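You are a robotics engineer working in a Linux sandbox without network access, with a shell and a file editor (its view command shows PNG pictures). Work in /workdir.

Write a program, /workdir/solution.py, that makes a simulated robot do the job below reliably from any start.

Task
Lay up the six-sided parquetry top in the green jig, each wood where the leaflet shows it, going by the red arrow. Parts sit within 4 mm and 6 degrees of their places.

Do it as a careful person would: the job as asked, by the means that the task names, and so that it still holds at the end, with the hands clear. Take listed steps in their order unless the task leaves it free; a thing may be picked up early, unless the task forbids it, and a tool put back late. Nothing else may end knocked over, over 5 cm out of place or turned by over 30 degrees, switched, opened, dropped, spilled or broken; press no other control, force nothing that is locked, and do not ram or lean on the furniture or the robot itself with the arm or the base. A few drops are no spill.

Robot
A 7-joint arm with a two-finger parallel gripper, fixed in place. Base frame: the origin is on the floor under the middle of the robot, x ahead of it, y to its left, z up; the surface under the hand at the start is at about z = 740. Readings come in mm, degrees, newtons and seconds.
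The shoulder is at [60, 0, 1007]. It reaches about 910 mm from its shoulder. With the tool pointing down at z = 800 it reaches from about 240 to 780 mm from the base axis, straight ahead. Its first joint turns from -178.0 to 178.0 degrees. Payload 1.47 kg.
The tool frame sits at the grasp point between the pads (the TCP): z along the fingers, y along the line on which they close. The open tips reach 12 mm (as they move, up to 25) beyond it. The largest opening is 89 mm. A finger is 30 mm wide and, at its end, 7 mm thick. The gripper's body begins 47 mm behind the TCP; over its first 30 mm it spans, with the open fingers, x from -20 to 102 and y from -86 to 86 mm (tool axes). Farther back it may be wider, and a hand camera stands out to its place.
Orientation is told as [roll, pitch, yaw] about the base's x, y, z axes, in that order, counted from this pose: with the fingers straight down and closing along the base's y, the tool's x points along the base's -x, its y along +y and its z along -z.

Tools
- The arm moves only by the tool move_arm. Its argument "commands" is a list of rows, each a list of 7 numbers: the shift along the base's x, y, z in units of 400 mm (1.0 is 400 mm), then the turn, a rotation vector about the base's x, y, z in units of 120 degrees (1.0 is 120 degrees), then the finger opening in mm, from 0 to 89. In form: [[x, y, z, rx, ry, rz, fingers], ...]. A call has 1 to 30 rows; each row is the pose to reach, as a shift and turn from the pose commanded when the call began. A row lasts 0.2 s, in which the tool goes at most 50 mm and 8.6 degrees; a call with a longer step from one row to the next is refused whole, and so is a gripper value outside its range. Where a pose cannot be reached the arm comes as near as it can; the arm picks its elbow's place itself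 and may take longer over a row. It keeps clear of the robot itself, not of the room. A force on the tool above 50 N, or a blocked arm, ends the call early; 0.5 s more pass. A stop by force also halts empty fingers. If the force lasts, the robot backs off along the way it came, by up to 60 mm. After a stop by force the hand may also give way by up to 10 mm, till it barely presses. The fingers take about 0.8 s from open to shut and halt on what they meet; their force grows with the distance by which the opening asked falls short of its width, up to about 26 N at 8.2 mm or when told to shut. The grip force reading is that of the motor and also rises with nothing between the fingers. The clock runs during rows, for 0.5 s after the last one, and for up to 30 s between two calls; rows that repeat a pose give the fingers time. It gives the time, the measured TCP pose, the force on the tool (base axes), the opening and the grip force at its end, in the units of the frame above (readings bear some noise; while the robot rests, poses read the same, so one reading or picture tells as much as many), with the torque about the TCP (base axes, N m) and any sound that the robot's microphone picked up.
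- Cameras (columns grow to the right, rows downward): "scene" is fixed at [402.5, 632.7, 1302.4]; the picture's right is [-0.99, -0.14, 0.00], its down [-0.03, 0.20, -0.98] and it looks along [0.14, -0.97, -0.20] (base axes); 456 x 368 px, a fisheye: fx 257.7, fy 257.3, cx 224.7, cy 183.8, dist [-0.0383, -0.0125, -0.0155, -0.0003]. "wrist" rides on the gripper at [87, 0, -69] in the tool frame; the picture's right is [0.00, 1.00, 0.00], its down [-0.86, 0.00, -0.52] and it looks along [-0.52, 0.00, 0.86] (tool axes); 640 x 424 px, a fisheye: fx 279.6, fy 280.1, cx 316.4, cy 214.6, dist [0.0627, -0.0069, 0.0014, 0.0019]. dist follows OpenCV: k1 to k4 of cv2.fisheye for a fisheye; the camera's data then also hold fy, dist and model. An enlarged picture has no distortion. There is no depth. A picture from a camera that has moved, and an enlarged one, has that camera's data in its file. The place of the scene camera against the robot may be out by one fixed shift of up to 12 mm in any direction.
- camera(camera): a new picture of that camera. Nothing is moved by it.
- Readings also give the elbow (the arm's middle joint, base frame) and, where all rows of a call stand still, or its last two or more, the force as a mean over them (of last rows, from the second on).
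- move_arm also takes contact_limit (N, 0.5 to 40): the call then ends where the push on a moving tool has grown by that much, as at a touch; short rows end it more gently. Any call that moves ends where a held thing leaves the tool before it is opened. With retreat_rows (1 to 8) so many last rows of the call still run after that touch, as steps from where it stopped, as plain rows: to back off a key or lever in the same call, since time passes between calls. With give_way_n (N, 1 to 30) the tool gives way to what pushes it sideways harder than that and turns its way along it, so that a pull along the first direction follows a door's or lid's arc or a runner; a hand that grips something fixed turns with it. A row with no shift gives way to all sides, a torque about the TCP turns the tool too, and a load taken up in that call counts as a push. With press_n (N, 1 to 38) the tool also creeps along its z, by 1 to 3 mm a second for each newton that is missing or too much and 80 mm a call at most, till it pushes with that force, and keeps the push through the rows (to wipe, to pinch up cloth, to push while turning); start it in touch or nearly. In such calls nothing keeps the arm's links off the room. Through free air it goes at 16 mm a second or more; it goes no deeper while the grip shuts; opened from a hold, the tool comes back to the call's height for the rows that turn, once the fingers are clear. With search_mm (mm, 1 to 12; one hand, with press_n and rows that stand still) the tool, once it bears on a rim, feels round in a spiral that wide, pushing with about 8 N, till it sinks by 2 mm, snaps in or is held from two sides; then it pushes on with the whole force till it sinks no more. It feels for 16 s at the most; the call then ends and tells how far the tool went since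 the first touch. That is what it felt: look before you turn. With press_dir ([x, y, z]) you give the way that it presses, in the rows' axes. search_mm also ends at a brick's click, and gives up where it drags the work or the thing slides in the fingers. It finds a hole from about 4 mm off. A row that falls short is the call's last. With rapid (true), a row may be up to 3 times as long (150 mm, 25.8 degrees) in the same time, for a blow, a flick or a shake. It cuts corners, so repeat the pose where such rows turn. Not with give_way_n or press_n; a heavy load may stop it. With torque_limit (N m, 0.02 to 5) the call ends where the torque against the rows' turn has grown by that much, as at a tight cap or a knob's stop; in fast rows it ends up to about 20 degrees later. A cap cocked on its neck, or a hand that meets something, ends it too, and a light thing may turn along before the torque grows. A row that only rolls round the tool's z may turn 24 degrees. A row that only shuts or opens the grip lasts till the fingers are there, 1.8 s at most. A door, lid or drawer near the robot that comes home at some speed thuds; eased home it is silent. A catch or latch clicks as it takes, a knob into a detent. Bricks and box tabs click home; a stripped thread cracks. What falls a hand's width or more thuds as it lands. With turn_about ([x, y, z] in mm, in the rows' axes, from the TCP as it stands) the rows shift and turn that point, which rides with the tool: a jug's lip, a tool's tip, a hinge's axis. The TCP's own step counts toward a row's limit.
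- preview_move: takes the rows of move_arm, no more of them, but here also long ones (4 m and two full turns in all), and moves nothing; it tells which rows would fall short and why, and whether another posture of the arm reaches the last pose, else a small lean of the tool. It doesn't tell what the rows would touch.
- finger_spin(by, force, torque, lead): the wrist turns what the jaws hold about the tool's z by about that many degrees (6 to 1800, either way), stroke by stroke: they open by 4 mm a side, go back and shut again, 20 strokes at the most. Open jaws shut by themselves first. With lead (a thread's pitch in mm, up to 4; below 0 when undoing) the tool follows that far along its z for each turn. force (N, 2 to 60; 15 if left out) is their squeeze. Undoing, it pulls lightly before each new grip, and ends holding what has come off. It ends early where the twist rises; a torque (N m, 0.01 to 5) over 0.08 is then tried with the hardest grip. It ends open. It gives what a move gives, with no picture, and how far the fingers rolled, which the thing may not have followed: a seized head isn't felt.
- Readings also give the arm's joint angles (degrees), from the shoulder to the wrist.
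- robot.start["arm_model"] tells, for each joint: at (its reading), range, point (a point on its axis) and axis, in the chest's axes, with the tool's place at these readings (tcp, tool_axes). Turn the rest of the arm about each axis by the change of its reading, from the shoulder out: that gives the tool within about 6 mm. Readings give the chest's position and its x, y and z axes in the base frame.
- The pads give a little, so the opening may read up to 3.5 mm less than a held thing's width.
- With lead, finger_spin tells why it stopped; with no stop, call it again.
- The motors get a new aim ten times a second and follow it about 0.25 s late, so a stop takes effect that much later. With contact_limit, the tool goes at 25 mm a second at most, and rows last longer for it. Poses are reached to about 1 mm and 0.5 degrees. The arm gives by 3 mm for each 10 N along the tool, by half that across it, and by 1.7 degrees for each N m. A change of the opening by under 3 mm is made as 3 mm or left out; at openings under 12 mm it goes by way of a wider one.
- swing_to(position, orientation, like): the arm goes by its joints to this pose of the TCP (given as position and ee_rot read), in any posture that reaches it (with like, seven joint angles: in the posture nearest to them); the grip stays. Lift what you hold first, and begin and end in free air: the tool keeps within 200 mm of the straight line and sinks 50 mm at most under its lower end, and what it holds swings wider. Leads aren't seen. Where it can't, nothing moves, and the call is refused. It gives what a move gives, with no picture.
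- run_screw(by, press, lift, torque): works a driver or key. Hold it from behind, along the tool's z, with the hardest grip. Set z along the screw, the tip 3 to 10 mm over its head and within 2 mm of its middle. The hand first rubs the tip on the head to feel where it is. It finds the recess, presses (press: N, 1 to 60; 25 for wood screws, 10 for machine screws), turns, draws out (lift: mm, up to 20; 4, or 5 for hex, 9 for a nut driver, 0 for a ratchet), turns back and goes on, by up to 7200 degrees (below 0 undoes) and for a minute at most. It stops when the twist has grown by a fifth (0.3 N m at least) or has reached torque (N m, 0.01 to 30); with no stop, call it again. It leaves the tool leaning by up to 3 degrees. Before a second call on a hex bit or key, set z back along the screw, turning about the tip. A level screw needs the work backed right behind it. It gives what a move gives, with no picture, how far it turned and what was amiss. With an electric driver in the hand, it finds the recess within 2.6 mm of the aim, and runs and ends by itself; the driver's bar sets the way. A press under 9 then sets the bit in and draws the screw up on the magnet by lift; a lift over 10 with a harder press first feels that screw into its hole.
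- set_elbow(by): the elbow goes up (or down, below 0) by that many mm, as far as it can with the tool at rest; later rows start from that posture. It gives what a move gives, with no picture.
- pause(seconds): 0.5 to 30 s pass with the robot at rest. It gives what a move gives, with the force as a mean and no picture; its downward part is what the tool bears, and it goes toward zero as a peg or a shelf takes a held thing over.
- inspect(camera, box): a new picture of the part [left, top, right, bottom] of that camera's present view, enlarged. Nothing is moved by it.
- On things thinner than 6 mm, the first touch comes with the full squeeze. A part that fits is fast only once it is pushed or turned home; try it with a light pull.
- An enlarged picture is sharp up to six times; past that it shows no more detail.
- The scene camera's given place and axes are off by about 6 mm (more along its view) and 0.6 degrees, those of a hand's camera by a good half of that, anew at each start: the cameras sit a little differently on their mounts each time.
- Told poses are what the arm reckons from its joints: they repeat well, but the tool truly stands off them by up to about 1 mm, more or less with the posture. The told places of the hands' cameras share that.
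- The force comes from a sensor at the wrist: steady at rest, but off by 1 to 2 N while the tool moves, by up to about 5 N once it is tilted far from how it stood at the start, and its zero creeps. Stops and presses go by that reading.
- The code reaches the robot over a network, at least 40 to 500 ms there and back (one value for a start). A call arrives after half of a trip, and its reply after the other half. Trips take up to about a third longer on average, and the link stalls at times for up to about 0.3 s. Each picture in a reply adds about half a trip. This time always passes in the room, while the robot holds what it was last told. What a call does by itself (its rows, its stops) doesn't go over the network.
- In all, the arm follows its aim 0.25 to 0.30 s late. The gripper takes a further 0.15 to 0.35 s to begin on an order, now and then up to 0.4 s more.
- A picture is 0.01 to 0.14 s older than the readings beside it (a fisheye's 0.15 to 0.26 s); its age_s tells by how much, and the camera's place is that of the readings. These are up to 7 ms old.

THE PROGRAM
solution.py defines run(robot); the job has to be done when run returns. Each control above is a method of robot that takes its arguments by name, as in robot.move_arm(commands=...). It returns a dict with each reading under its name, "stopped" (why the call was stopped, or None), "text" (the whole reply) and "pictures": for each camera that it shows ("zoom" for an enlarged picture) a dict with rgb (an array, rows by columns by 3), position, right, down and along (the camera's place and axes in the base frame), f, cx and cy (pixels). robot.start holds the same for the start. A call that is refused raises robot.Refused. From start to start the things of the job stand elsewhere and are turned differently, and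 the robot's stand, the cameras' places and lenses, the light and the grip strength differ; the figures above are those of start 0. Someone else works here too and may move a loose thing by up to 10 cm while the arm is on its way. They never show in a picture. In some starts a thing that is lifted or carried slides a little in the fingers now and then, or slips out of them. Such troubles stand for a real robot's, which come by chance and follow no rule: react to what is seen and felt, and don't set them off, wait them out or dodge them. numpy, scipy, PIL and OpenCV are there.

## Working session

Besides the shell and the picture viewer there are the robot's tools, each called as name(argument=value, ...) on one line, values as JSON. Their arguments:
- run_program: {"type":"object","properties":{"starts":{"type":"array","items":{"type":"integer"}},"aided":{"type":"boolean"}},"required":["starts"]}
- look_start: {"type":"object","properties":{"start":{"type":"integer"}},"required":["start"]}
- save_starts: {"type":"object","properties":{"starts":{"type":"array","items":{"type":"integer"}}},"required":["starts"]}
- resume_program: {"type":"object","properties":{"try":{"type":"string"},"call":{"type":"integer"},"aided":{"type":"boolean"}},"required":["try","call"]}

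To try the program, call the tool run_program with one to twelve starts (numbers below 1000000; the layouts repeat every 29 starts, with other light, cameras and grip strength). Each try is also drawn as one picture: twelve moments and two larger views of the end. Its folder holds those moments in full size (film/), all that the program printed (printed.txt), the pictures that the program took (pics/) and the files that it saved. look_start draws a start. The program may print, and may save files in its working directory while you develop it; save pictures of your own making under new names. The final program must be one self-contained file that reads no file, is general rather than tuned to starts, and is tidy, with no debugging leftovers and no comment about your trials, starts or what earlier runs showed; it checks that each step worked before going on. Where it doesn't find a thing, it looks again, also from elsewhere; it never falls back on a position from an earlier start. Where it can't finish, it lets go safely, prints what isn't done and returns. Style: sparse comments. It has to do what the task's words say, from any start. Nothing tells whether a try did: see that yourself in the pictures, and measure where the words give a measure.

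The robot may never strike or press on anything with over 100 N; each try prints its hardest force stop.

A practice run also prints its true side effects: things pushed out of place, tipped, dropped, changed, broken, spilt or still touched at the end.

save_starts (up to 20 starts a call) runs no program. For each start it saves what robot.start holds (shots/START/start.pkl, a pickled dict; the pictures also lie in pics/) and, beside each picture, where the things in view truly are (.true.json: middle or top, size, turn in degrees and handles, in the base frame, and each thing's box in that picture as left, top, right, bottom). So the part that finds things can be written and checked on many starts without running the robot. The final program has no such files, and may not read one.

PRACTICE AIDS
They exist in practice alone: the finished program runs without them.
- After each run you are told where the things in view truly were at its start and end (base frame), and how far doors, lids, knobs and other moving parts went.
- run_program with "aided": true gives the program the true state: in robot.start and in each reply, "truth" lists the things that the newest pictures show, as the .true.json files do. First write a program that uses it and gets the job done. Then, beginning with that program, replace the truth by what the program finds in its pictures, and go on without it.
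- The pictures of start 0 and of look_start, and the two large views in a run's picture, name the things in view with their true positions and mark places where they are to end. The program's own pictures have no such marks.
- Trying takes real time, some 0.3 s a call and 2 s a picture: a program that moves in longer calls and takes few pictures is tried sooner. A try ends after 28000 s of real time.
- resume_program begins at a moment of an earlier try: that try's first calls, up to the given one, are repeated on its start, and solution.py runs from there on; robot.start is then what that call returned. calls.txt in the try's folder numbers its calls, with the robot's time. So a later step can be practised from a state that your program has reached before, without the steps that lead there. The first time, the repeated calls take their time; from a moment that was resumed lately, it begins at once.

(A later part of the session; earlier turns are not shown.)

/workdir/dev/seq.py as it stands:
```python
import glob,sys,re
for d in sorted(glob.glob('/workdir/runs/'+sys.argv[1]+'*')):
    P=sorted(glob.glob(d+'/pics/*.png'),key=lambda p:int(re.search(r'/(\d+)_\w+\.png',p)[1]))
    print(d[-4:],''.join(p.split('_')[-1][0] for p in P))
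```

run_program(starts=[2924,2925,2926,2927,2928,2929,2930,2931,2932,2933,2934,2935])

```text
start 2924: the program ran to its end; ended at 869 s after 473 calls; force stops 0; side effects: none; picture: runs/022_start2924/film.png
truly, at the start (base frame, mm): mitred border strip middle [272.0, 654.0, 750.0], turned 67.0 degrees; mitred border strip middle [407.0, 587.0, 750.0], turned -157.0 degrees; mitred border strip middle [203.0, 747.0, 750.0], turned -90.0 degrees; mitred border strip middle [766.0, 336.0, 750.0], turned -47.0 degrees; mitred border strip middle [689.0, 291.0, 750.0], turned 133.0 degrees; mitred border strip middle [780.0, 96.0, 750.0], turned -27.0 degrees; maple lozenge middle [265.0, 441.0, 750.0], turned -138.0 degrees; maple lozenge middle [314.0, 530.0, 750.0], turned -35.0 degrees; maple lozenge middle [642.0, -62.0, 750.0], turned -105.0 degrees; maple lozenge middle [516.0, 540.0, 750.0], turned -63.0 degrees; cherry lozenge middle [673.0, 183.0, 750.0], turned -62.0 degrees; cherry lozenge middle [576.0, 88.0, 750.0], turned -73.0 degrees; cherry lozenge middle [698.0, 7.0, 750.0], turned -41.0 degrees; cherry lozenge middle [193.0, 579.0, 750.0], turned -30.0 degrees; walnut lozenge middle [105.0, 477.0, 750.0], turned -163.0 degrees; walnut lozenge middle [615.0, 451.0, 750.0], turned -74.0 degrees
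truly, at the end (base frame, mm): mitred border strip middle [419.0, 285.0, 759.0], turned -15.0 degrees; mitred border strip middle [465.0, 458.0, 759.0], turned 165.0 degrees; mitred border strip middle [528.0, 395.0, 759.0], turned 105.0 degrees; mitred border strip middle [356.0, 348.0, 759.0], turned -75.0 degrees; mitred border strip middle [379.0, 435.0, 759.0], turned -135.0 degrees; mitred border strip middle [505.0, 308.0, 759.0], turned 45.0 degrees; maple lozenge middle [470.0, 344.0, 759.0], turned 135.0 degrees; maple lozenge middle [490.0, 419.0, 759.0], turned -44.0 degrees; maple lozenge middle [414.0, 399.0, 759.0], turned -45.0 degrees; maple lozenge middle [393.0, 323.0, 759.0], turned -45.0 degrees; cherry lozenge middle [376.0, 388.0, 759.0], turned -106.0 degrees; cherry lozenge middle [507.0, 354.0, 759.0], turned 76.0 degrees; cherry lozenge middle [432.0, 333.0, 759.0], turned 75.0 degrees; cherry lozenge middle [452.0, 409.0, 759.0], turned 75.0 degrees; walnut lozenge middle [460.0, 306.0, 759.0], turned -166.0 degrees; walnut lozenge middle [405.0, 362.0, 759.0], turned -166.0 degrees

start 2925: the program ran to its end; ended at 833 s after 491 calls; force stops 0; side effects: none; picture: runs/022_start2925/film.png
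truly, at the start (base frame, mm): mitred border strip middle [418.0, 274.0, 750.0], turned 79.0 degrees; mitred border strip middle [701.0, 277.0, 750.0], turned 65.0 degrees; mitred border strip middle [330.0, 339.0, 750.0], turned 125.0 degrees; mitred border strip middle [644.0, -241.0, 750.0], turned -61.0 degrees; mitred border strip middle [647.0, -130.0, 750.0], turned -31.0 degrees; mitred border strip middle [549.0, -430.0, 750.0], turned -88.0 degrees; maple lozenge middle [726.0, 434.0, 750.0], turned -96.0 degrees; maple lozenge middle [639.0, -16.0, 750.0], turned -112.0 degrees; maple lozenge middle [348.0, -216.0, 750.0], turned 99.0 degrees; maple lozenge middle [370.0, 451.0, 750.0], turned 5.0 degrees; cherry lozenge middle [521.0, -279.0, 750.0], turned 158.0 degrees; cherry lozenge middle [275.0, -35.0, 750.0], turned 109.0 degrees; cherry lozenge middle [422.0, -312.0, 750.0], turned -85.0 degrees; cherry lozenge middle [667.0, 128.0, 750.0], turned 67.0 degrees; walnut lozenge middle [290.0, 228.0, 750.0], turned 40.0 degrees; walnut lozenge middle [309.0, -321.0, 750.0], turned 112.0 degrees
truly, at the end (base frame, mm): mitred border strip middle [475.0, -39.0, 759.0], turned 0.0 degrees; mitred border strip middle [398.0, 95.0, 759.0], turned -120.0 degrees; mitred border strip middle [398.0, 6.0, 759.0], turned -60.0 degrees; mitred border strip middle [552.0, 95.0, 759.0], turned 120.0 degrees; mitred border strip middle [553.0, 6.0, 759.0], turned 60.0 degrees; mitred border strip middle [476.0, 139.0, 759.0], turned -180.0 degrees; maple lozenge middle [407.0, 50.0, 759.0], turned -90.0 degrees; maple lozenge middle [543.0, 50.0, 759.0], turned -89.0 degrees; maple lozenge middle [476.0, 89.0, 759.0], turned 91.0 degrees; maple lozenge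 middle [476.0, 11.0, 759.0], turned -89.0 degrees; cherry lozenge middle [510.0, -8.0, 759.0], turned -150.0 degrees; cherry lozenge middle [441.0, 109.0, 759.0], turned -150.0 degrees; cherry lozenge middle [510.0, 70.0, 759.0], turned 30.0 degrees; cherry lozenge middle [443.0, 32.0, 759.0], turned 30.0 degrees; walnut lozenge middle [509.0, 108.0, 759.0], turned -30.0 degrees; walnut lozenge middle [510.0, 31.0, 759.0], turned 151.0 degrees

start 2926: the program ran to its end; ended at 974 s after 545 calls; force stops 0; side effects: none; picture: runs/022_start2926/film.png
truly, at the start (base frame, mm): mitred border strip middle [338.0, 567.0, 750.0], turned 98.0 degrees; mitred border strip middle [395.0, 615.0, 750.0], turned -43.0 degrees; mitred border strip middle [340.0, 771.0, 750.0], turned -41.0 degrees; mitred border strip middle [582.0, 247.0, 750.0], turned -37.0 degrees; mitred border strip middle [715.0, 322.0, 750.0], turned 178.0 degrees; mitred border strip middle [755.0, 78.0, 750.0], turned 85.0 degrees; maple lozenge middle [467.0, 633.0, 750.0], turned -27.0 degrees; maple lozenge middle [594.0, 475.0, 750.0], turned -13.0 degrees; maple lozenge middle [638.0, -36.0, 750.0], turned -140.0 degrees; maple lozenge middle [279.0, 689.0, 750.0], turned -16.0 degrees; cherry lozenge middle [569.0, 175.0, 750.0], turned -46.0 degrees; cherry lozenge middle [475.0, 153.0, 750.0], turned -147.0 degrees; cherry lozenge middle [551.0, 77.0, 750.0], turned -180.0 degrees; cherry lozenge middle [72.0, 599.0, 750.0], turned -144.0 degrees; walnut lozenge middle [218.0, 437.0, 750.0], turned -154.0 degrees; walnut lozenge middle [870.0, 303.0, 750.0], turned -104.0 degrees
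truly, at the end (base frame, mm): mitred border strip middle [505.0, 308.0, 759.0], turned 45.0 degrees; mitred border strip middle [465.0, 457.0, 759.0], turned 165.0 degrees; mitred border strip middle [356.0, 348.0, 759.0], turned -75.0 degrees; mitred border strip middle [419.0, 285.0, 759.0], turned -15.0 degrees; mitred border strip middle [379.0, 434.0, 759.0], turned -135.0 degrees; mitred border strip middle [528.0, 395.0, 759.0], turned 105.0 degrees; maple lozenge middle [394.0, 324.0, 759.0], turned -45.0 degrees; maple lozenge middle [414.0, 399.0, 759.0], turned -45.0 degrees; maple lozenge middle [470.0, 344.0, 759.0], turned 135.0 degrees; maple lozenge middle [491.0, 419.0, 759.0], turned -45.0 degrees; cherry lozenge middle [431.0, 334.0, 759.0], turned 74.0 degrees; cherry lozenge middle [508.0, 354.0, 759.0], turned -105.0 degrees; cherry lozenge middle [452.0, 409.0, 759.0], turned -105.0 degrees; cherry lozenge middle [376.0, 389.0, 759.0], turned -105.0 degrees; walnut lozenge middle [480.0, 382.0, 759.0], turned -166.0 degrees; walnut lozenge middle [404.0, 361.0, 759.0], turned -166.0 degrees

start 2927: the program ran to its end; ended at 879 s after 487 calls; force stops 0; side effects: none; picture: runs/022_start2927/film.png
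truly, at the start (base frame, mm): mitred border strip middle [607.0, 245.0, 750.0], turned 5.0 degrees; mitred border strip middle [678.0, 367.0, 750.0], turned 28.0 degrees; mitred border strip middle [538.0, 505.0, 750.0], turned 179.0 degrees; mitred border strip middle [520.0, -156.0, 750.0], turned -86.0 degrees; mitred border strip middle [614.0, -6.0, 750.0], turned -134.0 degrees; mitred border strip middle [618.0, -156.0, 750.0], turned 53.0 degrees; maple lozenge middle [360.0, 382.0, 750.0], turned -73.0 degrees; maple lozenge middle [596.0, 133.0, 750.0], turned 90.0 degrees; maple lozenge middle [266.0, -142.0, 750.0], turned 89.0 degrees; maple lozenge middle [500.0, 407.0, 750.0], turned 120.0 degrees; cherry lozenge middle [369.0, -205.0, 750.0], turned -150.0 degrees; cherry lozenge middle [251.0, -4.0, 750.0], turned -108.0 degrees; cherry lozenge middle [604.0, -267.0, 750.0], turned -73.0 degrees; cherry lozenge middle [380.0, 503.0, 750.0], turned -178.0 degrees; walnut lozenge middle [360.0, 250.0, 750.0], turned 40.0 degrees; walnut lozenge middle [463.0, -109.0, 750.0], turned -93.0 degrees
truly, at the end (base frame, mm): mitred border strip middle [503.0, 55.0, 759.0], turned 60.0 degrees; mitred border strip middle [348.0, 145.0, 759.0], turned -120.0 degrees; mitred border strip middle [425.0, 189.0, 759.0], turned -180.0 degrees; mitred border strip middle [347.0, 56.0, 759.0], turned -60.0 degrees; mitred border strip middle [502.0, 145.0, 759.0], turned 120.0 degrees; mitred border strip middle [425.0, 11.0, 759.0], turned 0.0 degrees; maple lozenge middle [424.0, 61.0, 759.0], turned -90.0 degrees; maple lozenge middle [357.0, 100.0, 759.0], turned 90.0 degrees; maple lozenge middle [424.0, 139.0, 759.0], turned 90.0 degrees; maple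 lozenge middle [493.0, 101.0, 759.0], turned 90.0 degrees; cherry lozenge middle [391.0, 159.0, 759.0], turned -150.0 degrees; cherry lozenge middle [458.0, 41.0, 759.0], turned 30.0 degrees; cherry lozenge middle [459.0, 120.0, 759.0], turned 30.0 degrees; cherry lozenge middle [391.0, 81.0, 759.0], turned -150.0 degrees; walnut lozenge middle [459.0, 158.0, 759.0], turned -30.0 degrees; walnut lozenge middle [391.0, 41.0, 759.0], turned -30.0 degrees

start 2928: the program ran to its end; ended at 714 s after 439 calls; force stops 0; side effects: none; picture: runs/022_start2928/film.png
truly, at the start (base frame, mm): mitred border strip middle [60.0, 737.0, 750.0], turned -72.0 degrees; mitred border strip middle [416.0, 596.0, 750.0], turned -47.0 degrees; mitred border strip middle [3.0, 569.0, 750.0], turned -103.0 degrees; mitred border strip middle [513.0, 496.0, 750.0], turned -44.0 degrees; mitred border strip middle [613.0, 352.0, 750.0], turned -58.0 degrees; mitred border strip middle [736.0, 270.0, 750.0], turned -66.0 degrees; maple lozenge middle [257.0, 689.0, 750.0], turned -132.0 degrees; maple lozenge middle [242.0, 554.0, 750.0], turned 137.0 degrees; maple lozenge middle [231.0, 230.0, 750.0], turned 141.0 degrees; maple lozenge middle [170.0, 623.0, 750.0], turned -180.0 degrees; cherry lozenge middle [664.0, 114.0, 750.0], turned -15.0 degrees; cherry lozenge middle [478.0, 45.0, 750.0], turned -115.0 degrees; cherry lozenge middle [447.0, 180.0, 750.0], turned -145.0 degrees; cherry lozenge middle [201.0, 447.0, 750.0], turned -139.0 degrees; walnut lozenge middle [116.0, 371.0, 750.0], turned 177.0 degrees; walnut lozenge middle [535.0, 278.0, 750.0], turned 109.0 degrees
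truly, at the end (base frame, mm): mitred border strip middle [435.0, 308.0, 759.0], turned 45.0 degrees; mitred border strip middle [309.0, 435.0, 759.0], turned -135.0 degrees; mitred border strip middle [395.0, 457.0, 759.0], turned 165.0 degrees; mitred border strip middle [348.0, 285.0, 759.0], turned -15.0 degrees; mitred border strip middle [285.0, 349.0, 759.0], turned -75.0 degrees; mitred border strip middle [458.0, 394.0, 759.0], turned 105.0 degrees; maple lozenge middle [323.0, 323.0, 759.0], turned 135.0 degrees; maple lozenge middle [344.0, 398.0, 759.0], turned 135.0 degrees; maple lozenge middle [399.0, 344.0, 759.0], turned 135.0 degrees; maple lozenge middle [420.0, 419.0, 759.0], turned 135.0 degrees; cherry lozenge middle [382.0, 409.0, 759.0], turned 75.0 degrees; cherry lozenge middle [437.0, 353.0, 759.0], turned -105.0 degrees; cherry lozenge middle [361.0, 333.0, 759.0], turned -105.0 degrees; cherry lozenge middle [306.0, 389.0, 759.0], turned -106.0 degrees; walnut lozenge middle [389.0, 306.0, 759.0], turned -165.0 degrees; walnut lozenge middle [353.0, 436.0, 759.0], turned -166.0 degrees

start 2929: the program ran to its end; ended at 859 s after 453 calls; force stops 0; side effects: none; picture: runs/022_start2929/film.png
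truly, at the start (base frame, mm): mitred border strip middle [666.0, 170.0, 750.0], turned 107.0 degrees; mitred border strip middle [736.0, 391.0, 750.0], turned 46.0 degrees; mitred border strip middle [573.0, 515.0, 750.0], turned 43.0 degrees; mitred border strip middle [562.0, -135.0, 750.0], turned 13.0 degrees; mitred border strip middle [674.0, -24.0, 750.0], turned 89.0 degrees; mitred border strip middle [616.0, -368.0, 750.0], turned -149.0 degrees; maple lozenge middle [403.0, 272.0, 750.0], turned 171.0 degrees; maple lozenge middle [301.0, 215.0, 750.0], turned -45.0 degrees; maple lozenge middle [481.0, -403.0, 750.0], turned 13.0 degrees; maple lozenge middle [579.0, 240.0, 750.0], turned -169.0 degrees; cherry lozenge middle [458.0, -283.0, 750.0], turned 26.0 degrees; cherry lozenge middle [320.0, -376.0, 750.0], turned -18.0 degrees; cherry lozenge middle [332.0, -236.0, 750.0], turned 89.0 degrees; cherry lozenge middle [468.0, 198.0, 750.0], turned -3.0 degrees; walnut lozenge middle [531.0, 384.0, 750.0], turned 99.0 degrees; walnut lozenge middle [644.0, -208.0, 750.0], turned -179.0 degrees
truly, at the end (base frame, mm): mitred border strip middle [398.0, 95.0, 759.0], turned -120.0 degrees; mitred border strip middle [553.0, 6.0, 759.0], turned 60.0 degrees; mitred border strip middle [476.0, -39.0, 759.0], turned 0.0 degrees; mitred border strip middle [398.0, 5.0, 759.0], turned -60.0 degrees; mitred border strip middle [475.0, 139.0, 759.0], turned 180.0 degrees; mitred border strip middle [552.0, 95.0, 759.0], turned 120.0 degrees; maple lozenge middle [475.0, 11.0, 759.0], turned -90.0 degrees; maple lozenge middle [475.0, 89.0, 759.0], turned -90.0 degrees; maple lozenge middle [543.0, 50.0, 759.0], turned 90.0 degrees; maple lozenge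 middle [408.0, 51.0, 759.0], turned -90.0 degrees; cherry lozenge middle [509.0, 70.0, 759.0], turned 30.0 degrees; cherry lozenge middle [442.0, 31.0, 759.0], turned 30.0 degrees; cherry lozenge middle [510.0, -8.0, 759.0], turned -149.0 degrees; cherry lozenge middle [442.0, 109.0, 759.0], turned 30.0 degrees; walnut lozenge middle [441.0, 70.0, 759.0], turned -30.0 degrees; walnut lozenge middle [509.0, 108.0, 759.0], turned 149.0 degrees

start 2930: the program ran to its end; ended at 740 s after 449 calls; force stops 0; side effects: none; picture: runs/022_start2930/film.png
truly, at the start (base frame, mm): mitred border strip middle [664.0, 164.0, 750.0], turned 81.0 degrees; mitred border strip middle [659.0, 323.0, 750.0], turned -20.0 degrees; mitred border strip middle [522.0, 322.0, 750.0], turned 135.0 degrees; mitred border strip middle [559.0, -174.0, 750.0], turned -35.0 degrees; mitred border strip middle [656.0, -159.0, 750.0], turned 73.0 degrees; mitred border strip middle [748.0, -247.0, 750.0], turned -130.0 degrees; maple lozenge middle [326.0, 495.0, 750.0], turned -170.0 degrees; maple lozenge middle [519.0, 449.0, 750.0], turned -13.0 degrees; maple lozenge middle [549.0, -306.0, 750.0], turned 65.0 degrees; maple lozenge middle [640.0, 426.0, 750.0], turned 69.0 degrees; cherry lozenge middle [545.0, -433.0, 750.0], turned 156.0 degrees; cherry lozenge middle [335.0, -166.0, 750.0], turned 62.0 degrees; cherry lozenge middle [411.0, -381.0, 750.0], turned 18.0 degrees; cherry lozenge middle [385.0, 214.0, 750.0], turned -116.0 degrees; walnut lozenge middle [376.0, 329.0, 750.0], turned -160.0 degrees; walnut lozenge middle [657.0, 31.0, 750.0], turned 82.0 degrees
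truly, at the end (base frame, mm): mitred border strip middle [475.0, -39.0, 759.0], turned 0.0 degrees; mitred border strip middle [552.0, 5.0, 759.0], turned 60.0 degrees; mitred border strip middle [552.0, 95.0, 759.0], turned 120.0 degrees; mitred border strip middle [398.0, 5.0, 759.0], turned -60.0 degrees; mitred border strip middle [475.0, 140.0, 759.0], turned -180.0 degrees; mitred border strip middle [398.0, 95.0, 759.0], turned -120.0 degrees; maple lozenge middle [475.0, 89.0, 759.0], turned 90.0 degrees; maple lozenge middle [407.0, 51.0, 759.0], turned -90.0 degrees; maple lozenge middle [475.0, 11.0, 759.0], turned 90.0 degrees; maple lozenge middle [543.0, 50.0, 759.0], turned 90.0 degrees; cherry lozenge middle [509.0, -8.0, 759.0], turned -150.0 degrees; cherry lozenge middle [509.0, 70.0, 759.0], turned -150.0 degrees; cherry lozenge middle [442.0, 31.0, 759.0], turned 30.0 degrees; cherry lozenge middle [442.0, 109.0, 759.0], turned -150.0 degrees; walnut lozenge middle [442.0, -8.0, 759.0], turned 150.0 degrees; walnut lozenge middle [509.0, 31.0, 759.0], turned -30.0 degrees

start 2931: the program ran to its end; ended at 817 s after 495 calls; force stops 0; side effects: none; picture: runs/022_start2931/film.png
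truly, at the start (base frame, mm): mitred border strip middle [657.0, 294.0, 750.0], turned -137.0 degrees; mitred border strip middle [515.0, 184.0, 750.0], turned -6.0 degrees; mitred border strip middle [425.0, 416.0, 750.0], turned 91.0 degrees; mitred border strip middle [510.0, -255.0, 750.0], turned -102.0 degrees; mitred border strip middle [590.0, -499.0, 750.0], turned -7.0 degrees; mitred border strip middle [675.0, -393.0, 750.0], turned -177.0 degrees; maple lozenge middle [553.0, 115.0, 750.0], turned -178.0 degrees; maple lozenge middle [305.0, 140.0, 750.0], turned 114.0 degrees; maple lozenge middle [392.0, -249.0, 750.0], turned -179.0 degrees; maple lozenge middle [399.0, 161.0, 750.0], turned -119.0 degrees; cherry lozenge middle [603.0, -141.0, 750.0], turned 58.0 degrees; cherry lozenge middle [255.0, -98.0, 750.0], turned -120.0 degrees; cherry lozenge middle [286.0, -247.0, 750.0], turned -58.0 degrees; cherry lozenge middle [523.0, 398.0, 750.0], turned -141.0 degrees; walnut lozenge middle [212.0, 303.0, 750.0], turned -102.0 degrees; walnut lozenge middle [472.0, -371.0, 750.0], turned 179.0 degrees
truly, at the end (base frame, mm): mitred border strip middle [503.0, -6.0, 759.0], turned 120.0 degrees; mitred border strip middle [348.0, -95.0, 759.0], turned -60.0 degrees; mitred border strip middle [502.0, -95.0, 759.0], turned 60.0 degrees; mitred border strip middle [425.0, -139.0, 759.0], turned 0.0 degrees; mitred border strip middle [348.0, -5.0, 759.0], turned -120.0 degrees; mitred border strip middle [426.0, 39.0, 759.0], turned 180.0 degrees; maple lozenge middle [357.0, -50.0, 759.0], turned 89.0 degrees; maple lozenge middle [426.0, -88.0, 759.0], turned 90.0 degrees; maple lozenge middle [493.0, -50.0, 759.0], turned 90.0 degrees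; maple lozenge middle [425.0, -10.0, 759.0], turned 90.0 degrees; cherry lozenge middle [459.0, -30.0, 759.0], turned -150.0 degrees; cherry lozenge middle [391.0, 9.0, 759.0], turned -150.0 degrees; cherry lozenge middle [459.0, -109.0, 759.0], turned 30.0 degrees; cherry lozenge middle [391.0, -69.0, 759.0], turned -150.0 degrees; walnut lozenge middle [459.0, -69.0, 759.0], turned 150.0 degrees; walnut lozenge middle [459.0, 9.0, 759.0], turned 150.0 degrees

start 2932: the program ran to its end; ended at 925 s after 577 calls; force stops 0; side effects: none; picture: runs/022_start2932/film.png
truly, at the start (base frame, mm): mitred border strip middle [680.0, 297.0, 750.0], turned -51.0 degrees; mitred border strip middle [599.0, 135.0, 750.0], turned -82.0 degrees; mitred border strip middle [547.0, 306.0, 750.0], turned 52.0 degrees; mitred border strip middle [659.0, -152.0, 750.0], turned 38.0 degrees; mitred border strip middle [709.0, -336.0, 750.0], turned -171.0 degrees; mitred border strip middle [649.0, -475.0, 750.0], turned -2.0 degrees; maple lozenge middle [371.0, 345.0, 750.0], turned -163.0 degrees; maple lozenge middle [675.0, 160.0, 750.0], turned 97.0 degrees; maple lozenge middle [315.0, -434.0, 750.0], turned -135.0 degrees; maple lozenge middle [363.0, 235.0, 750.0], turned -94.0 degrees; cherry lozenge middle [577.0, -347.0, 750.0], turned -129.0 degrees; cherry lozenge middle [321.0, -234.0, 750.0], turned 124.0 degrees; cherry lozenge middle [419.0, -468.0, 750.0], turned 130.0 degrees; cherry lozenge middle [454.0, 191.0, 750.0], turned -51.0 degrees; walnut lozenge middle [327.0, 112.0, 750.0], turned 148.0 degrees; walnut lozenge middle [654.0, -2.0, 750.0], turned 160.0 degrees
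truly, at the end (base frame, mm): mitred border strip middle [475.0, 40.0, 759.0], turned -180.0 degrees; mitred border strip middle [553.0, -6.0, 759.0], turned 120.0 degrees; mitred border strip middle [398.0, -94.0, 759.0], turned -60.0 degrees; mitred border strip middle [476.0, -139.0, 759.0], turned 0.0 degrees; mitred border strip middle [398.0, -5.0, 759.0], turned -120.0 degrees; mitred border strip middle [552.0, -95.0, 759.0], turned 60.0 degrees; maple lozenge middle [475.0, -11.0, 759.0], turned 90.0 degrees; maple lozenge middle [407.0, -49.0, 759.0], turned 90.0 degrees; maple lozenge middle [543.0, -50.0, 759.0], turned -89.0 degrees; maple lozenge middle [476.0, -89.0, 759.0], turned 90.0 degrees; cherry lozenge middle [442.0, -69.0, 759.0], turned 30.0 degrees; cherry lozenge middle [509.0, -109.0, 759.0], turned -150.0 degrees; cherry lozenge middle [442.0, 8.0, 759.0], turned -150.0 degrees; cherry lozenge middle [509.0, -30.0, 759.0], turned -150.0 degrees; walnut lozenge middle [509.0, -70.0, 759.0], turned 150.0 degrees; walnut lozenge middle [441.0, -30.0, 759.0], turned 150.0 degrees

start 2933: the program ran to its end; ended at 669 s after 421 calls; force stops 0; side effects: none; picture: runs/022_start2933/film.png
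truly, at the start (base frame, mm): mitred border strip middle [811.0, 303.0, 750.0], turned 133.0 degrees; mitred border strip middle [670.0, 240.0, 750.0], turned 107.0 degrees; mitred border strip middle [675.0, 360.0, 750.0], turned -32.0 degrees; mitred border strip middle [570.0, -255.0, 750.0], turned -83.0 degrees; mitred border strip middle [639.0, -292.0, 750.0], turned -78.0 degrees; mitred border strip middle [548.0, -511.0, 750.0], turned 150.0 degrees; maple lozenge middle [513.0, 366.0, 750.0], turned -108.0 degrees; maple lozenge middle [474.0, 163.0, 750.0], turned -145.0 degrees; maple lozenge middle [354.0, -356.0, 750.0], turned 40.0 degrees; maple lozenge middle [654.0, 16.0, 750.0], turned -29.0 degrees; cherry lozenge middle [515.0, -400.0, 750.0], turned 116.0 degrees; cherry lozenge middle [297.0, -206.0, 750.0], turned 166.0 degrees; cherry lozenge middle [381.0, -222.0, 750.0], turned 91.0 degrees; cherry lozenge middle [420.0, 305.0, 750.0], turned -81.0 degrees; walnut lozenge middle [324.0, 178.0, 750.0], turned 143.0 degrees; walnut lozenge middle [471.0, -201.0, 750.0], turned -96.0 degrees
truly, at the end (base frame, mm): mitred border strip middle [398.0, 45.0, 759.0], turned -120.0 degrees; mitred border strip middle [553.0, -44.0, 759.0], turned 60.0 degrees; mitred border strip middle [475.0, 90.0, 759.0], turned 180.0 degrees; mitred border strip middle [398.0, -45.0, 759.0], turned -60.0 degrees; mitred border strip middle [475.0, -89.0, 759.0], turned 0.0 degrees; mitred border strip middle [552.0, 45.0, 759.0], turned 120.0 degrees; maple lozenge middle [543.0, 0.0, 759.0], turned -90.0 degrees; maple lozenge middle [476.0, -39.0, 759.0], turned -90.0 degrees; maple lozenge middle [475.0, 39.0, 759.0], turned 90.0 degrees; maple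 lozenge middle [407.0, 0.0, 759.0], turned -90.0 degrees; cherry lozenge middle [441.0, 59.0, 759.0], turned -150.0 degrees; cherry lozenge middle [509.0, -58.0, 759.0], turned -150.0 degrees; cherry lozenge middle [510.0, 20.0, 759.0], turned -150.0 degrees; cherry lozenge middle [442.0, -19.0, 759.0], turned -150.0 degrees; walnut lozenge middle [509.0, -19.0, 759.0], turned 150.0 degrees; walnut lozenge middle [509.0, 59.0, 759.0], turned -30.0 degrees

start 2934: the program ran to its end; ended at 848 s after 506 calls; force stops 0; side effects: none; picture: runs/022_start2934/film.png
truly, at the start (base frame, mm): mitred border strip middle [344.0, 502.0, 750.0], turned 120.0 degrees; mitred border strip middle [471.0, 589.0, 750.0], turned 145.0 degrees; mitred border strip middle [222.0, 616.0, 750.0], turned 117.0 degrees; mitred border strip middle [732.0, 315.0, 750.0], turned 133.0 degrees; mitred border strip middle [647.0, 327.0, 750.0], turned -45.0 degrees; mitred border strip middle [737.0, 101.0, 750.0], turned 143.0 degrees; maple lozenge middle [153.0, 467.0, 750.0], turned 88.0 degrees; maple lozenge middle [388.0, 722.0, 750.0], turned -55.0 degrees; maple lozenge middle [555.0, -32.0, 750.0], turned -68.0 degrees; maple lozenge middle [99.0, 585.0, 750.0], turned 94.0 degrees; cherry lozenge middle [707.0, 27.0, 750.0], turned 123.0 degrees; cherry lozenge middle [524.0, 161.0, 750.0], turned -150.0 degrees; cherry lozenge middle [649.0, -90.0, 750.0], turned 156.0 degrees; cherry lozenge middle [302.0, 182.0, 750.0], turned 171.0 degrees; walnut lozenge middle [218.0, 371.0, 750.0], turned 139.0 degrees; walnut lozenge middle [609.0, 101.0, 750.0], turned 87.0 degrees
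truly, at the end (base frame, mm): mitred border strip middle [419.0, 214.0, 759.0], turned -15.0 degrees; mitred border strip middle [356.0, 278.0, 759.0], turned -75.0 degrees; mitred border strip middle [505.0, 237.0, 759.0], turned 45.0 degrees; mitred border strip middle [378.0, 363.0, 759.0], turned -135.0 degrees; mitred border strip middle [528.0, 323.0, 759.0], turned 105.0 degrees; mitred border strip middle [465.0, 387.0, 759.0], turned 165.0 degrees; maple lozenge middle [470.0, 273.0, 759.0], turned 135.0 degrees; maple lozenge middle [394.0, 253.0, 759.0], turned -45.0 degrees; maple lozenge middle [414.0, 328.0, 759.0], turned -45.0 degrees; maple lozenge middle [490.0, 348.0, 759.0], turned 135.0 degrees; cherry lozenge middle [377.0, 318.0, 759.0], turned -105.0 degrees; cherry lozenge middle [431.0, 263.0, 759.0], turned -105.0 degrees; cherry lozenge middle [453.0, 337.0, 759.0], turned -105.0 degrees; cherry lozenge middle [507.0, 283.0, 759.0], turned -105.0 degrees; walnut lozenge middle [461.0, 236.0, 759.0], turned 15.0 degrees; walnut lozenge middle [480.0, 310.0, 759.0], turned -165.0 degrees

start 2935: the program ran to its end; ended at 730 s after 439 calls; force stops 0; side effects: none; picture: runs/022_start2935/film.png
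truly, at the start (base frame, mm): mitred border strip middle [154.0, 698.0, 750.0], turned -74.0 degrees; mitred border strip middle [379.0, 499.0, 750.0], turned 7.0 degrees; mitred border strip middle [343.0, 628.0, 750.0], turned -61.0 degrees; mitred border strip middle [698.0, 195.0, 750.0], turned 153.0 degrees; mitred border strip middle [555.0, 465.0, 750.0], turned -59.0 degrees; mitred border strip middle [843.0, 211.0, 750.0], turned -124.0 degrees; maple lozenge middle [272.0, 426.0, 750.0], turned -98.0 degrees; maple lozenge middle [326.0, 175.0, 750.0], turned -19.0 degrees; maple lozenge middle [467.0, 32.0, 750.0], turned 156.0 degrees; maple lozenge middle [108.0, 427.0, 750.0], turned -37.0 degrees; cherry lozenge middle [723.0, 67.0, 750.0], turned -39.0 degrees; cherry lozenge middle [585.0, -53.0, 750.0], turned 179.0 degrees; cherry lozenge middle [699.0, 299.0, 750.0], turned -41.0 degrees; cherry lozenge middle [178.0, 526.0, 750.0], turned -48.0 degrees; walnut lozenge middle [207.0, 313.0, 750.0], turned -91.0 degrees; walnut lozenge middle [631.0, 156.0, 750.0], turned -52.0 degrees
truly, at the end (base frame, mm): mitred border strip middle [528.0, 324.0, 759.0], turned 105.0 degrees; mitred border strip middle [419.0, 214.0, 759.0], turned -15.0 degrees; mitred border strip middle [356.0, 277.0, 759.0], turned -75.0 degrees; mitred border strip middle [465.0, 387.0, 759.0], turned 165.0 degrees; mitred border strip middle [379.0, 364.0, 759.0], turned -135.0 degrees; mitred border strip middle [505.0, 237.0, 759.0], turned 45.0 degrees; maple lozenge middle [490.0, 349.0, 759.0], turned 135.0 degrees; maple lozenge middle [469.0, 273.0, 759.0], turned -45.0 degrees; maple lozenge middle [414.0, 328.0, 759.0], turned -45.0 degrees; maple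 lozenge middle [394.0, 253.0, 759.0], turned -45.0 degrees; cherry lozenge middle [507.0, 283.0, 759.0], turned 75.0 degrees; cherry lozenge middle [432.0, 263.0, 759.0], turned -105.0 degrees; cherry lozenge middle [452.0, 338.0, 759.0], turned 75.0 degrees; cherry lozenge middle [376.0, 319.0, 759.0], turned -106.0 degrees; walnut lozenge middle [461.0, 235.0, 759.0], turned -165.0 degrees; walnut lozenge middle [480.0, 312.0, 759.0], turned 15.0 degrees
```

```bash
cd /workdir && cp solution.py dev/final_v2.py && cp -r src src_bak_final2 && for d in runs/022_*; do echo "$d printed: [$(cat $d/printed.txt | head -c 300)]"; done; cat dev/last.py; python3 dev/last.py 022; python3 dev/seq.py 022; ls runs/022_start2924
```

```text
runs/022_start2924 printed: []
runs/022_start2925 printed: []
runs/022_start2926 printed: []
runs/022_start2927 printed: []
runs/022_start2928 printed: []
runs/022_start2929 printed: []
runs/022_start2930 printed: []
runs/022_start2931 printed: []
runs/022_start2932 printed: []
runs/022_start2933 printed: []
runs/022_start2934 printed: []
runs/022_start2935 printed: []
import glob,sys,cv2,numpy as np,re
ims=[]
for d in sorted(glob.glob('/workdir/runs/'+sys.argv[1]+'*')):
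    z=max(glob.glob(d+'/pics/*_zoom.png'),key=lambda p:int(re.search(r'(\d+)_zoom',p)[1]))
    im=cv2.imread(z); s=400/max(im.shape[:2]); im=cv2.resize(im,None,fx=s,fy=s,interpolation=cv2.INTER_AREA)
    c=np.zeros((400,400,3),np.uint8); c[:im.shape[0],:im.shape[1]]=im
    cv2.putText(c,d.split('start')[-1],(4,18),0,0.6,(0,255,255),2); ims.append(c)
while len(ims)%4: ims.append(np.zeros_like(ims[0]))
cv2.imwrite('/tmp/a.png',np.vstack([np.hstack(ims[i:i+4]) for i in range(0,len(ims),4)]))
2924 swwzzzzzzzzwzwwwwwwzwzwzwzwzwzwwwzwzwwwzwzwwwzwzwzwzwzwzwzwzwzwwwwwzwzwzwzwzwzwzwzwzwzwzwzwzwzwzwzwzwzwz
2925 swwzzzzzzzzwzwwwwwwzwzwzwzwzwzwzwzwzwzwzwzwzzzwzwzwzwzwzwzwzwwwzwzwzwzwzwzwzwzwzwzwzwzwzwwwzwzwzwzwzwzwzwzwzwz
2926 swwzzzzzzzzwzwwwwwwzwzwzwzwzwzwzwzwwwzwzwwzzzwwwzwzwzwzwzwzwzwzwzwzwzzzwzwwwwzwzwzwzwzwzwzwzwzwzwzwzwzwzwzwzwzwzwzwzwwwzwz
2927 swwzzzzzzzzwzwwwwwwzwzwzwzwzwzwzwzwzwzwzwzwzwzwzwzwzwzwzwzwzwzwzwzwzwzwzwzwzwzwzwzwzwwzwzwzwzwzwzwzwzwzwzwzwz
2928 swwzzzzzzzzwzwwwwwwzwzwzwzwzwzwzwzwwwzwzwwwzwzwzwzwzwzwzwzwzwzwzwzwzwzwzwzwzwzwzwzwzwzwzwzwzwzwzwz
2929 swwzzzzzzzzwzwwwwwwzwzwzwzwzwzwzwzwwwwwzwzwwwzwzwzwzwzwzwzwzwzwzwzwzwzwzwzwzwzwzwzwzwzwzwzwzwzwzwzwz
2930 swwzzzzzzzzwzwwwwwwzzzwzwzwzwzwzwzwzwzwzwzwzwwwzwzwzwzwzwzwzwzwzwzwzwzwzwzwzwzwzwzwzwzwzwzwzwzwzwzwzwz
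2931 swwzzzzzzzzwzwwwwwwzwzwzwzwzwzwzwzwwwzwzwwwzwzwzzzwzwzwzwzwzwzwzwzwzwzwzwzwzwzwzwzwzwzwwzwzwzwzwzwzwzwzwzwzwzwz
2932 swwzzzzzzzzwzwwwwwwzwzwzwzwzwzwzzzwzwzzzwzwzwzwwwzwzwwwzwzwzwzwzwzwzwzwzwzwzwzwzwzwzzzwzwzwzwzzzwzwzwzwzzzwzwzwzwzwzwzwzwzwzwzwzwzwzwzwz
2933 swwzzzzzzzzwzwwwwwwzwzwzwzwzwzwzwzwzwzwwwzwzwzwzwzwzwzwzwzwzwzwzwzwzwzwzwzwzwzwzwzwzwzwzwzwzwz
2934 swwzzzzzzzzwzwwwwwwzwzwzwzwzwzwzwzwzzzwzwwwzwzwwwwzwzwzwzwzwzwzzzwzwzwzwwwzwzwzwzwzwzwzwzwzwzwzwzwzwzwzwzwzwzwwwzwz
2935 swwzzzzzzzzwzwwwwwwzwzwzwzwzwzwzwzwzwzwwwzwzwzwzwzwzwzwzwzwzwzwzwzwzwzwzwzwzwzwzwzwzwzwzwzwzwwwzwz
calls.txt
film
film.png
pics
printed.txt
solution.py
```

View /tmp/a.png

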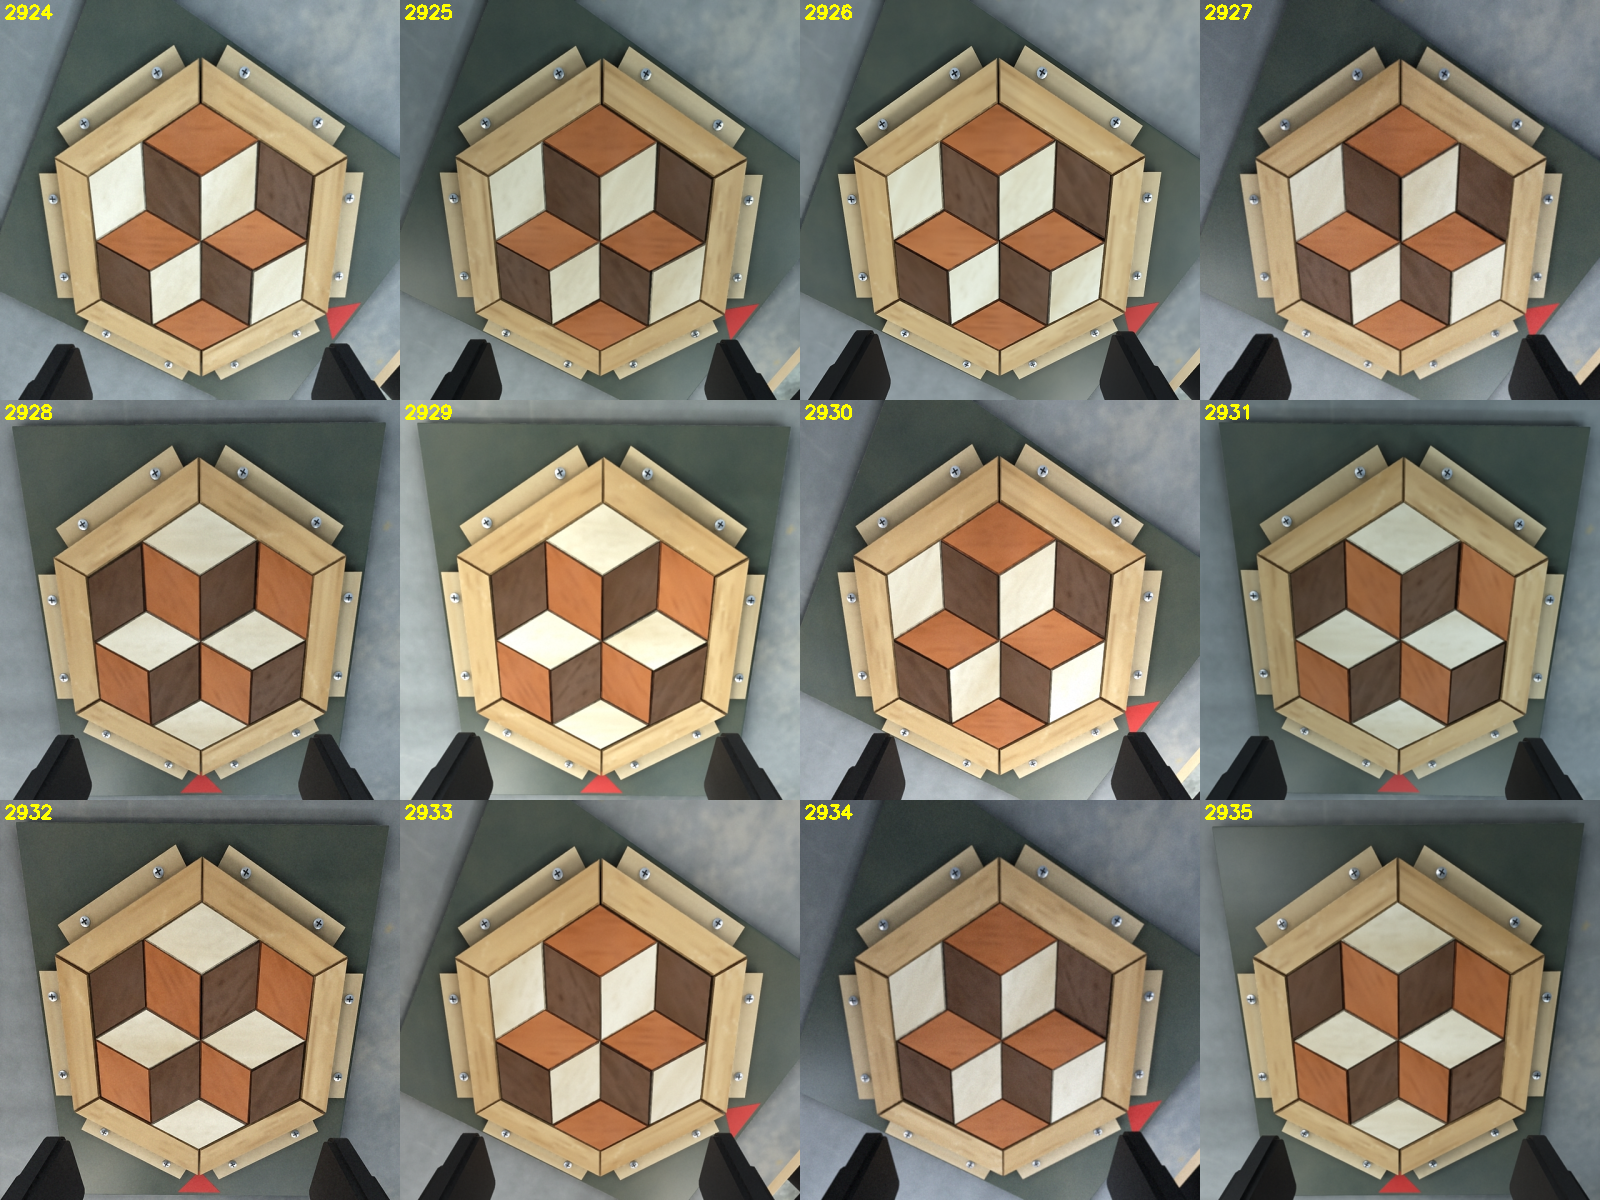

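```bash
cd /workdir && cat > dev/zzz.py <<'E'
import glob,sys,cv2,numpy as np,re
ims=[]
def tile(p,lab):
    im=cv2.imread(p); s=320/max(im.shape[:2]); im=cv2.resize(im,None,fx=s,fy=s,interpolation=cv2.INTER_AREA)
    c=np.zeros((320,320,3),np.uint8); c[:im.shape[0],:im.shape[1]]=im
    cv2.putText(c,lab,(4,18),0,0.55,(0,255,255),2); return c
for d in sorted(glob.glob('/workdir/runs/'+sys.argv[1]+'*')):
    ps=sorted(glob.glob(d+'/pics/*.png'),key=lambda p:(int(re.search(r'/(\d+)_\w+.png',p)[1]),p))
    s=''.join(p.split('_')[-1][0] for p in ps)
    for m in re.finditer('zzz',s[14:]):
        i=m.start()+14
        for j in (i-1,i,i+2):
            ims.append(tile(ps[j],d.split('start')[-1]+' '+ps[j].split('/')[-1][:-4]))
while len(ims)%6: ims.append(np.zeros_like(ims[0]))
rows=[np.hstack(ims[i:i+6]) for i in range(0,len(ims),6)]
cv2.imwrite('/tmp/b.png',np.vstack(rows[:4]))
if rows[4:]: cv2.imwrite('/tmp/c.png',np.vstack(rows[4:]))
print(len(rows))
E
python3 dev/zzz.py 022; head -5 runs/022_start2932/calls.txt
```

```text
6
1 3.5 s swing_to
2 3.7 s camera
3 5.8 s move_arm
4 8.8 s move_arm
5 10.1 s move_arm
```

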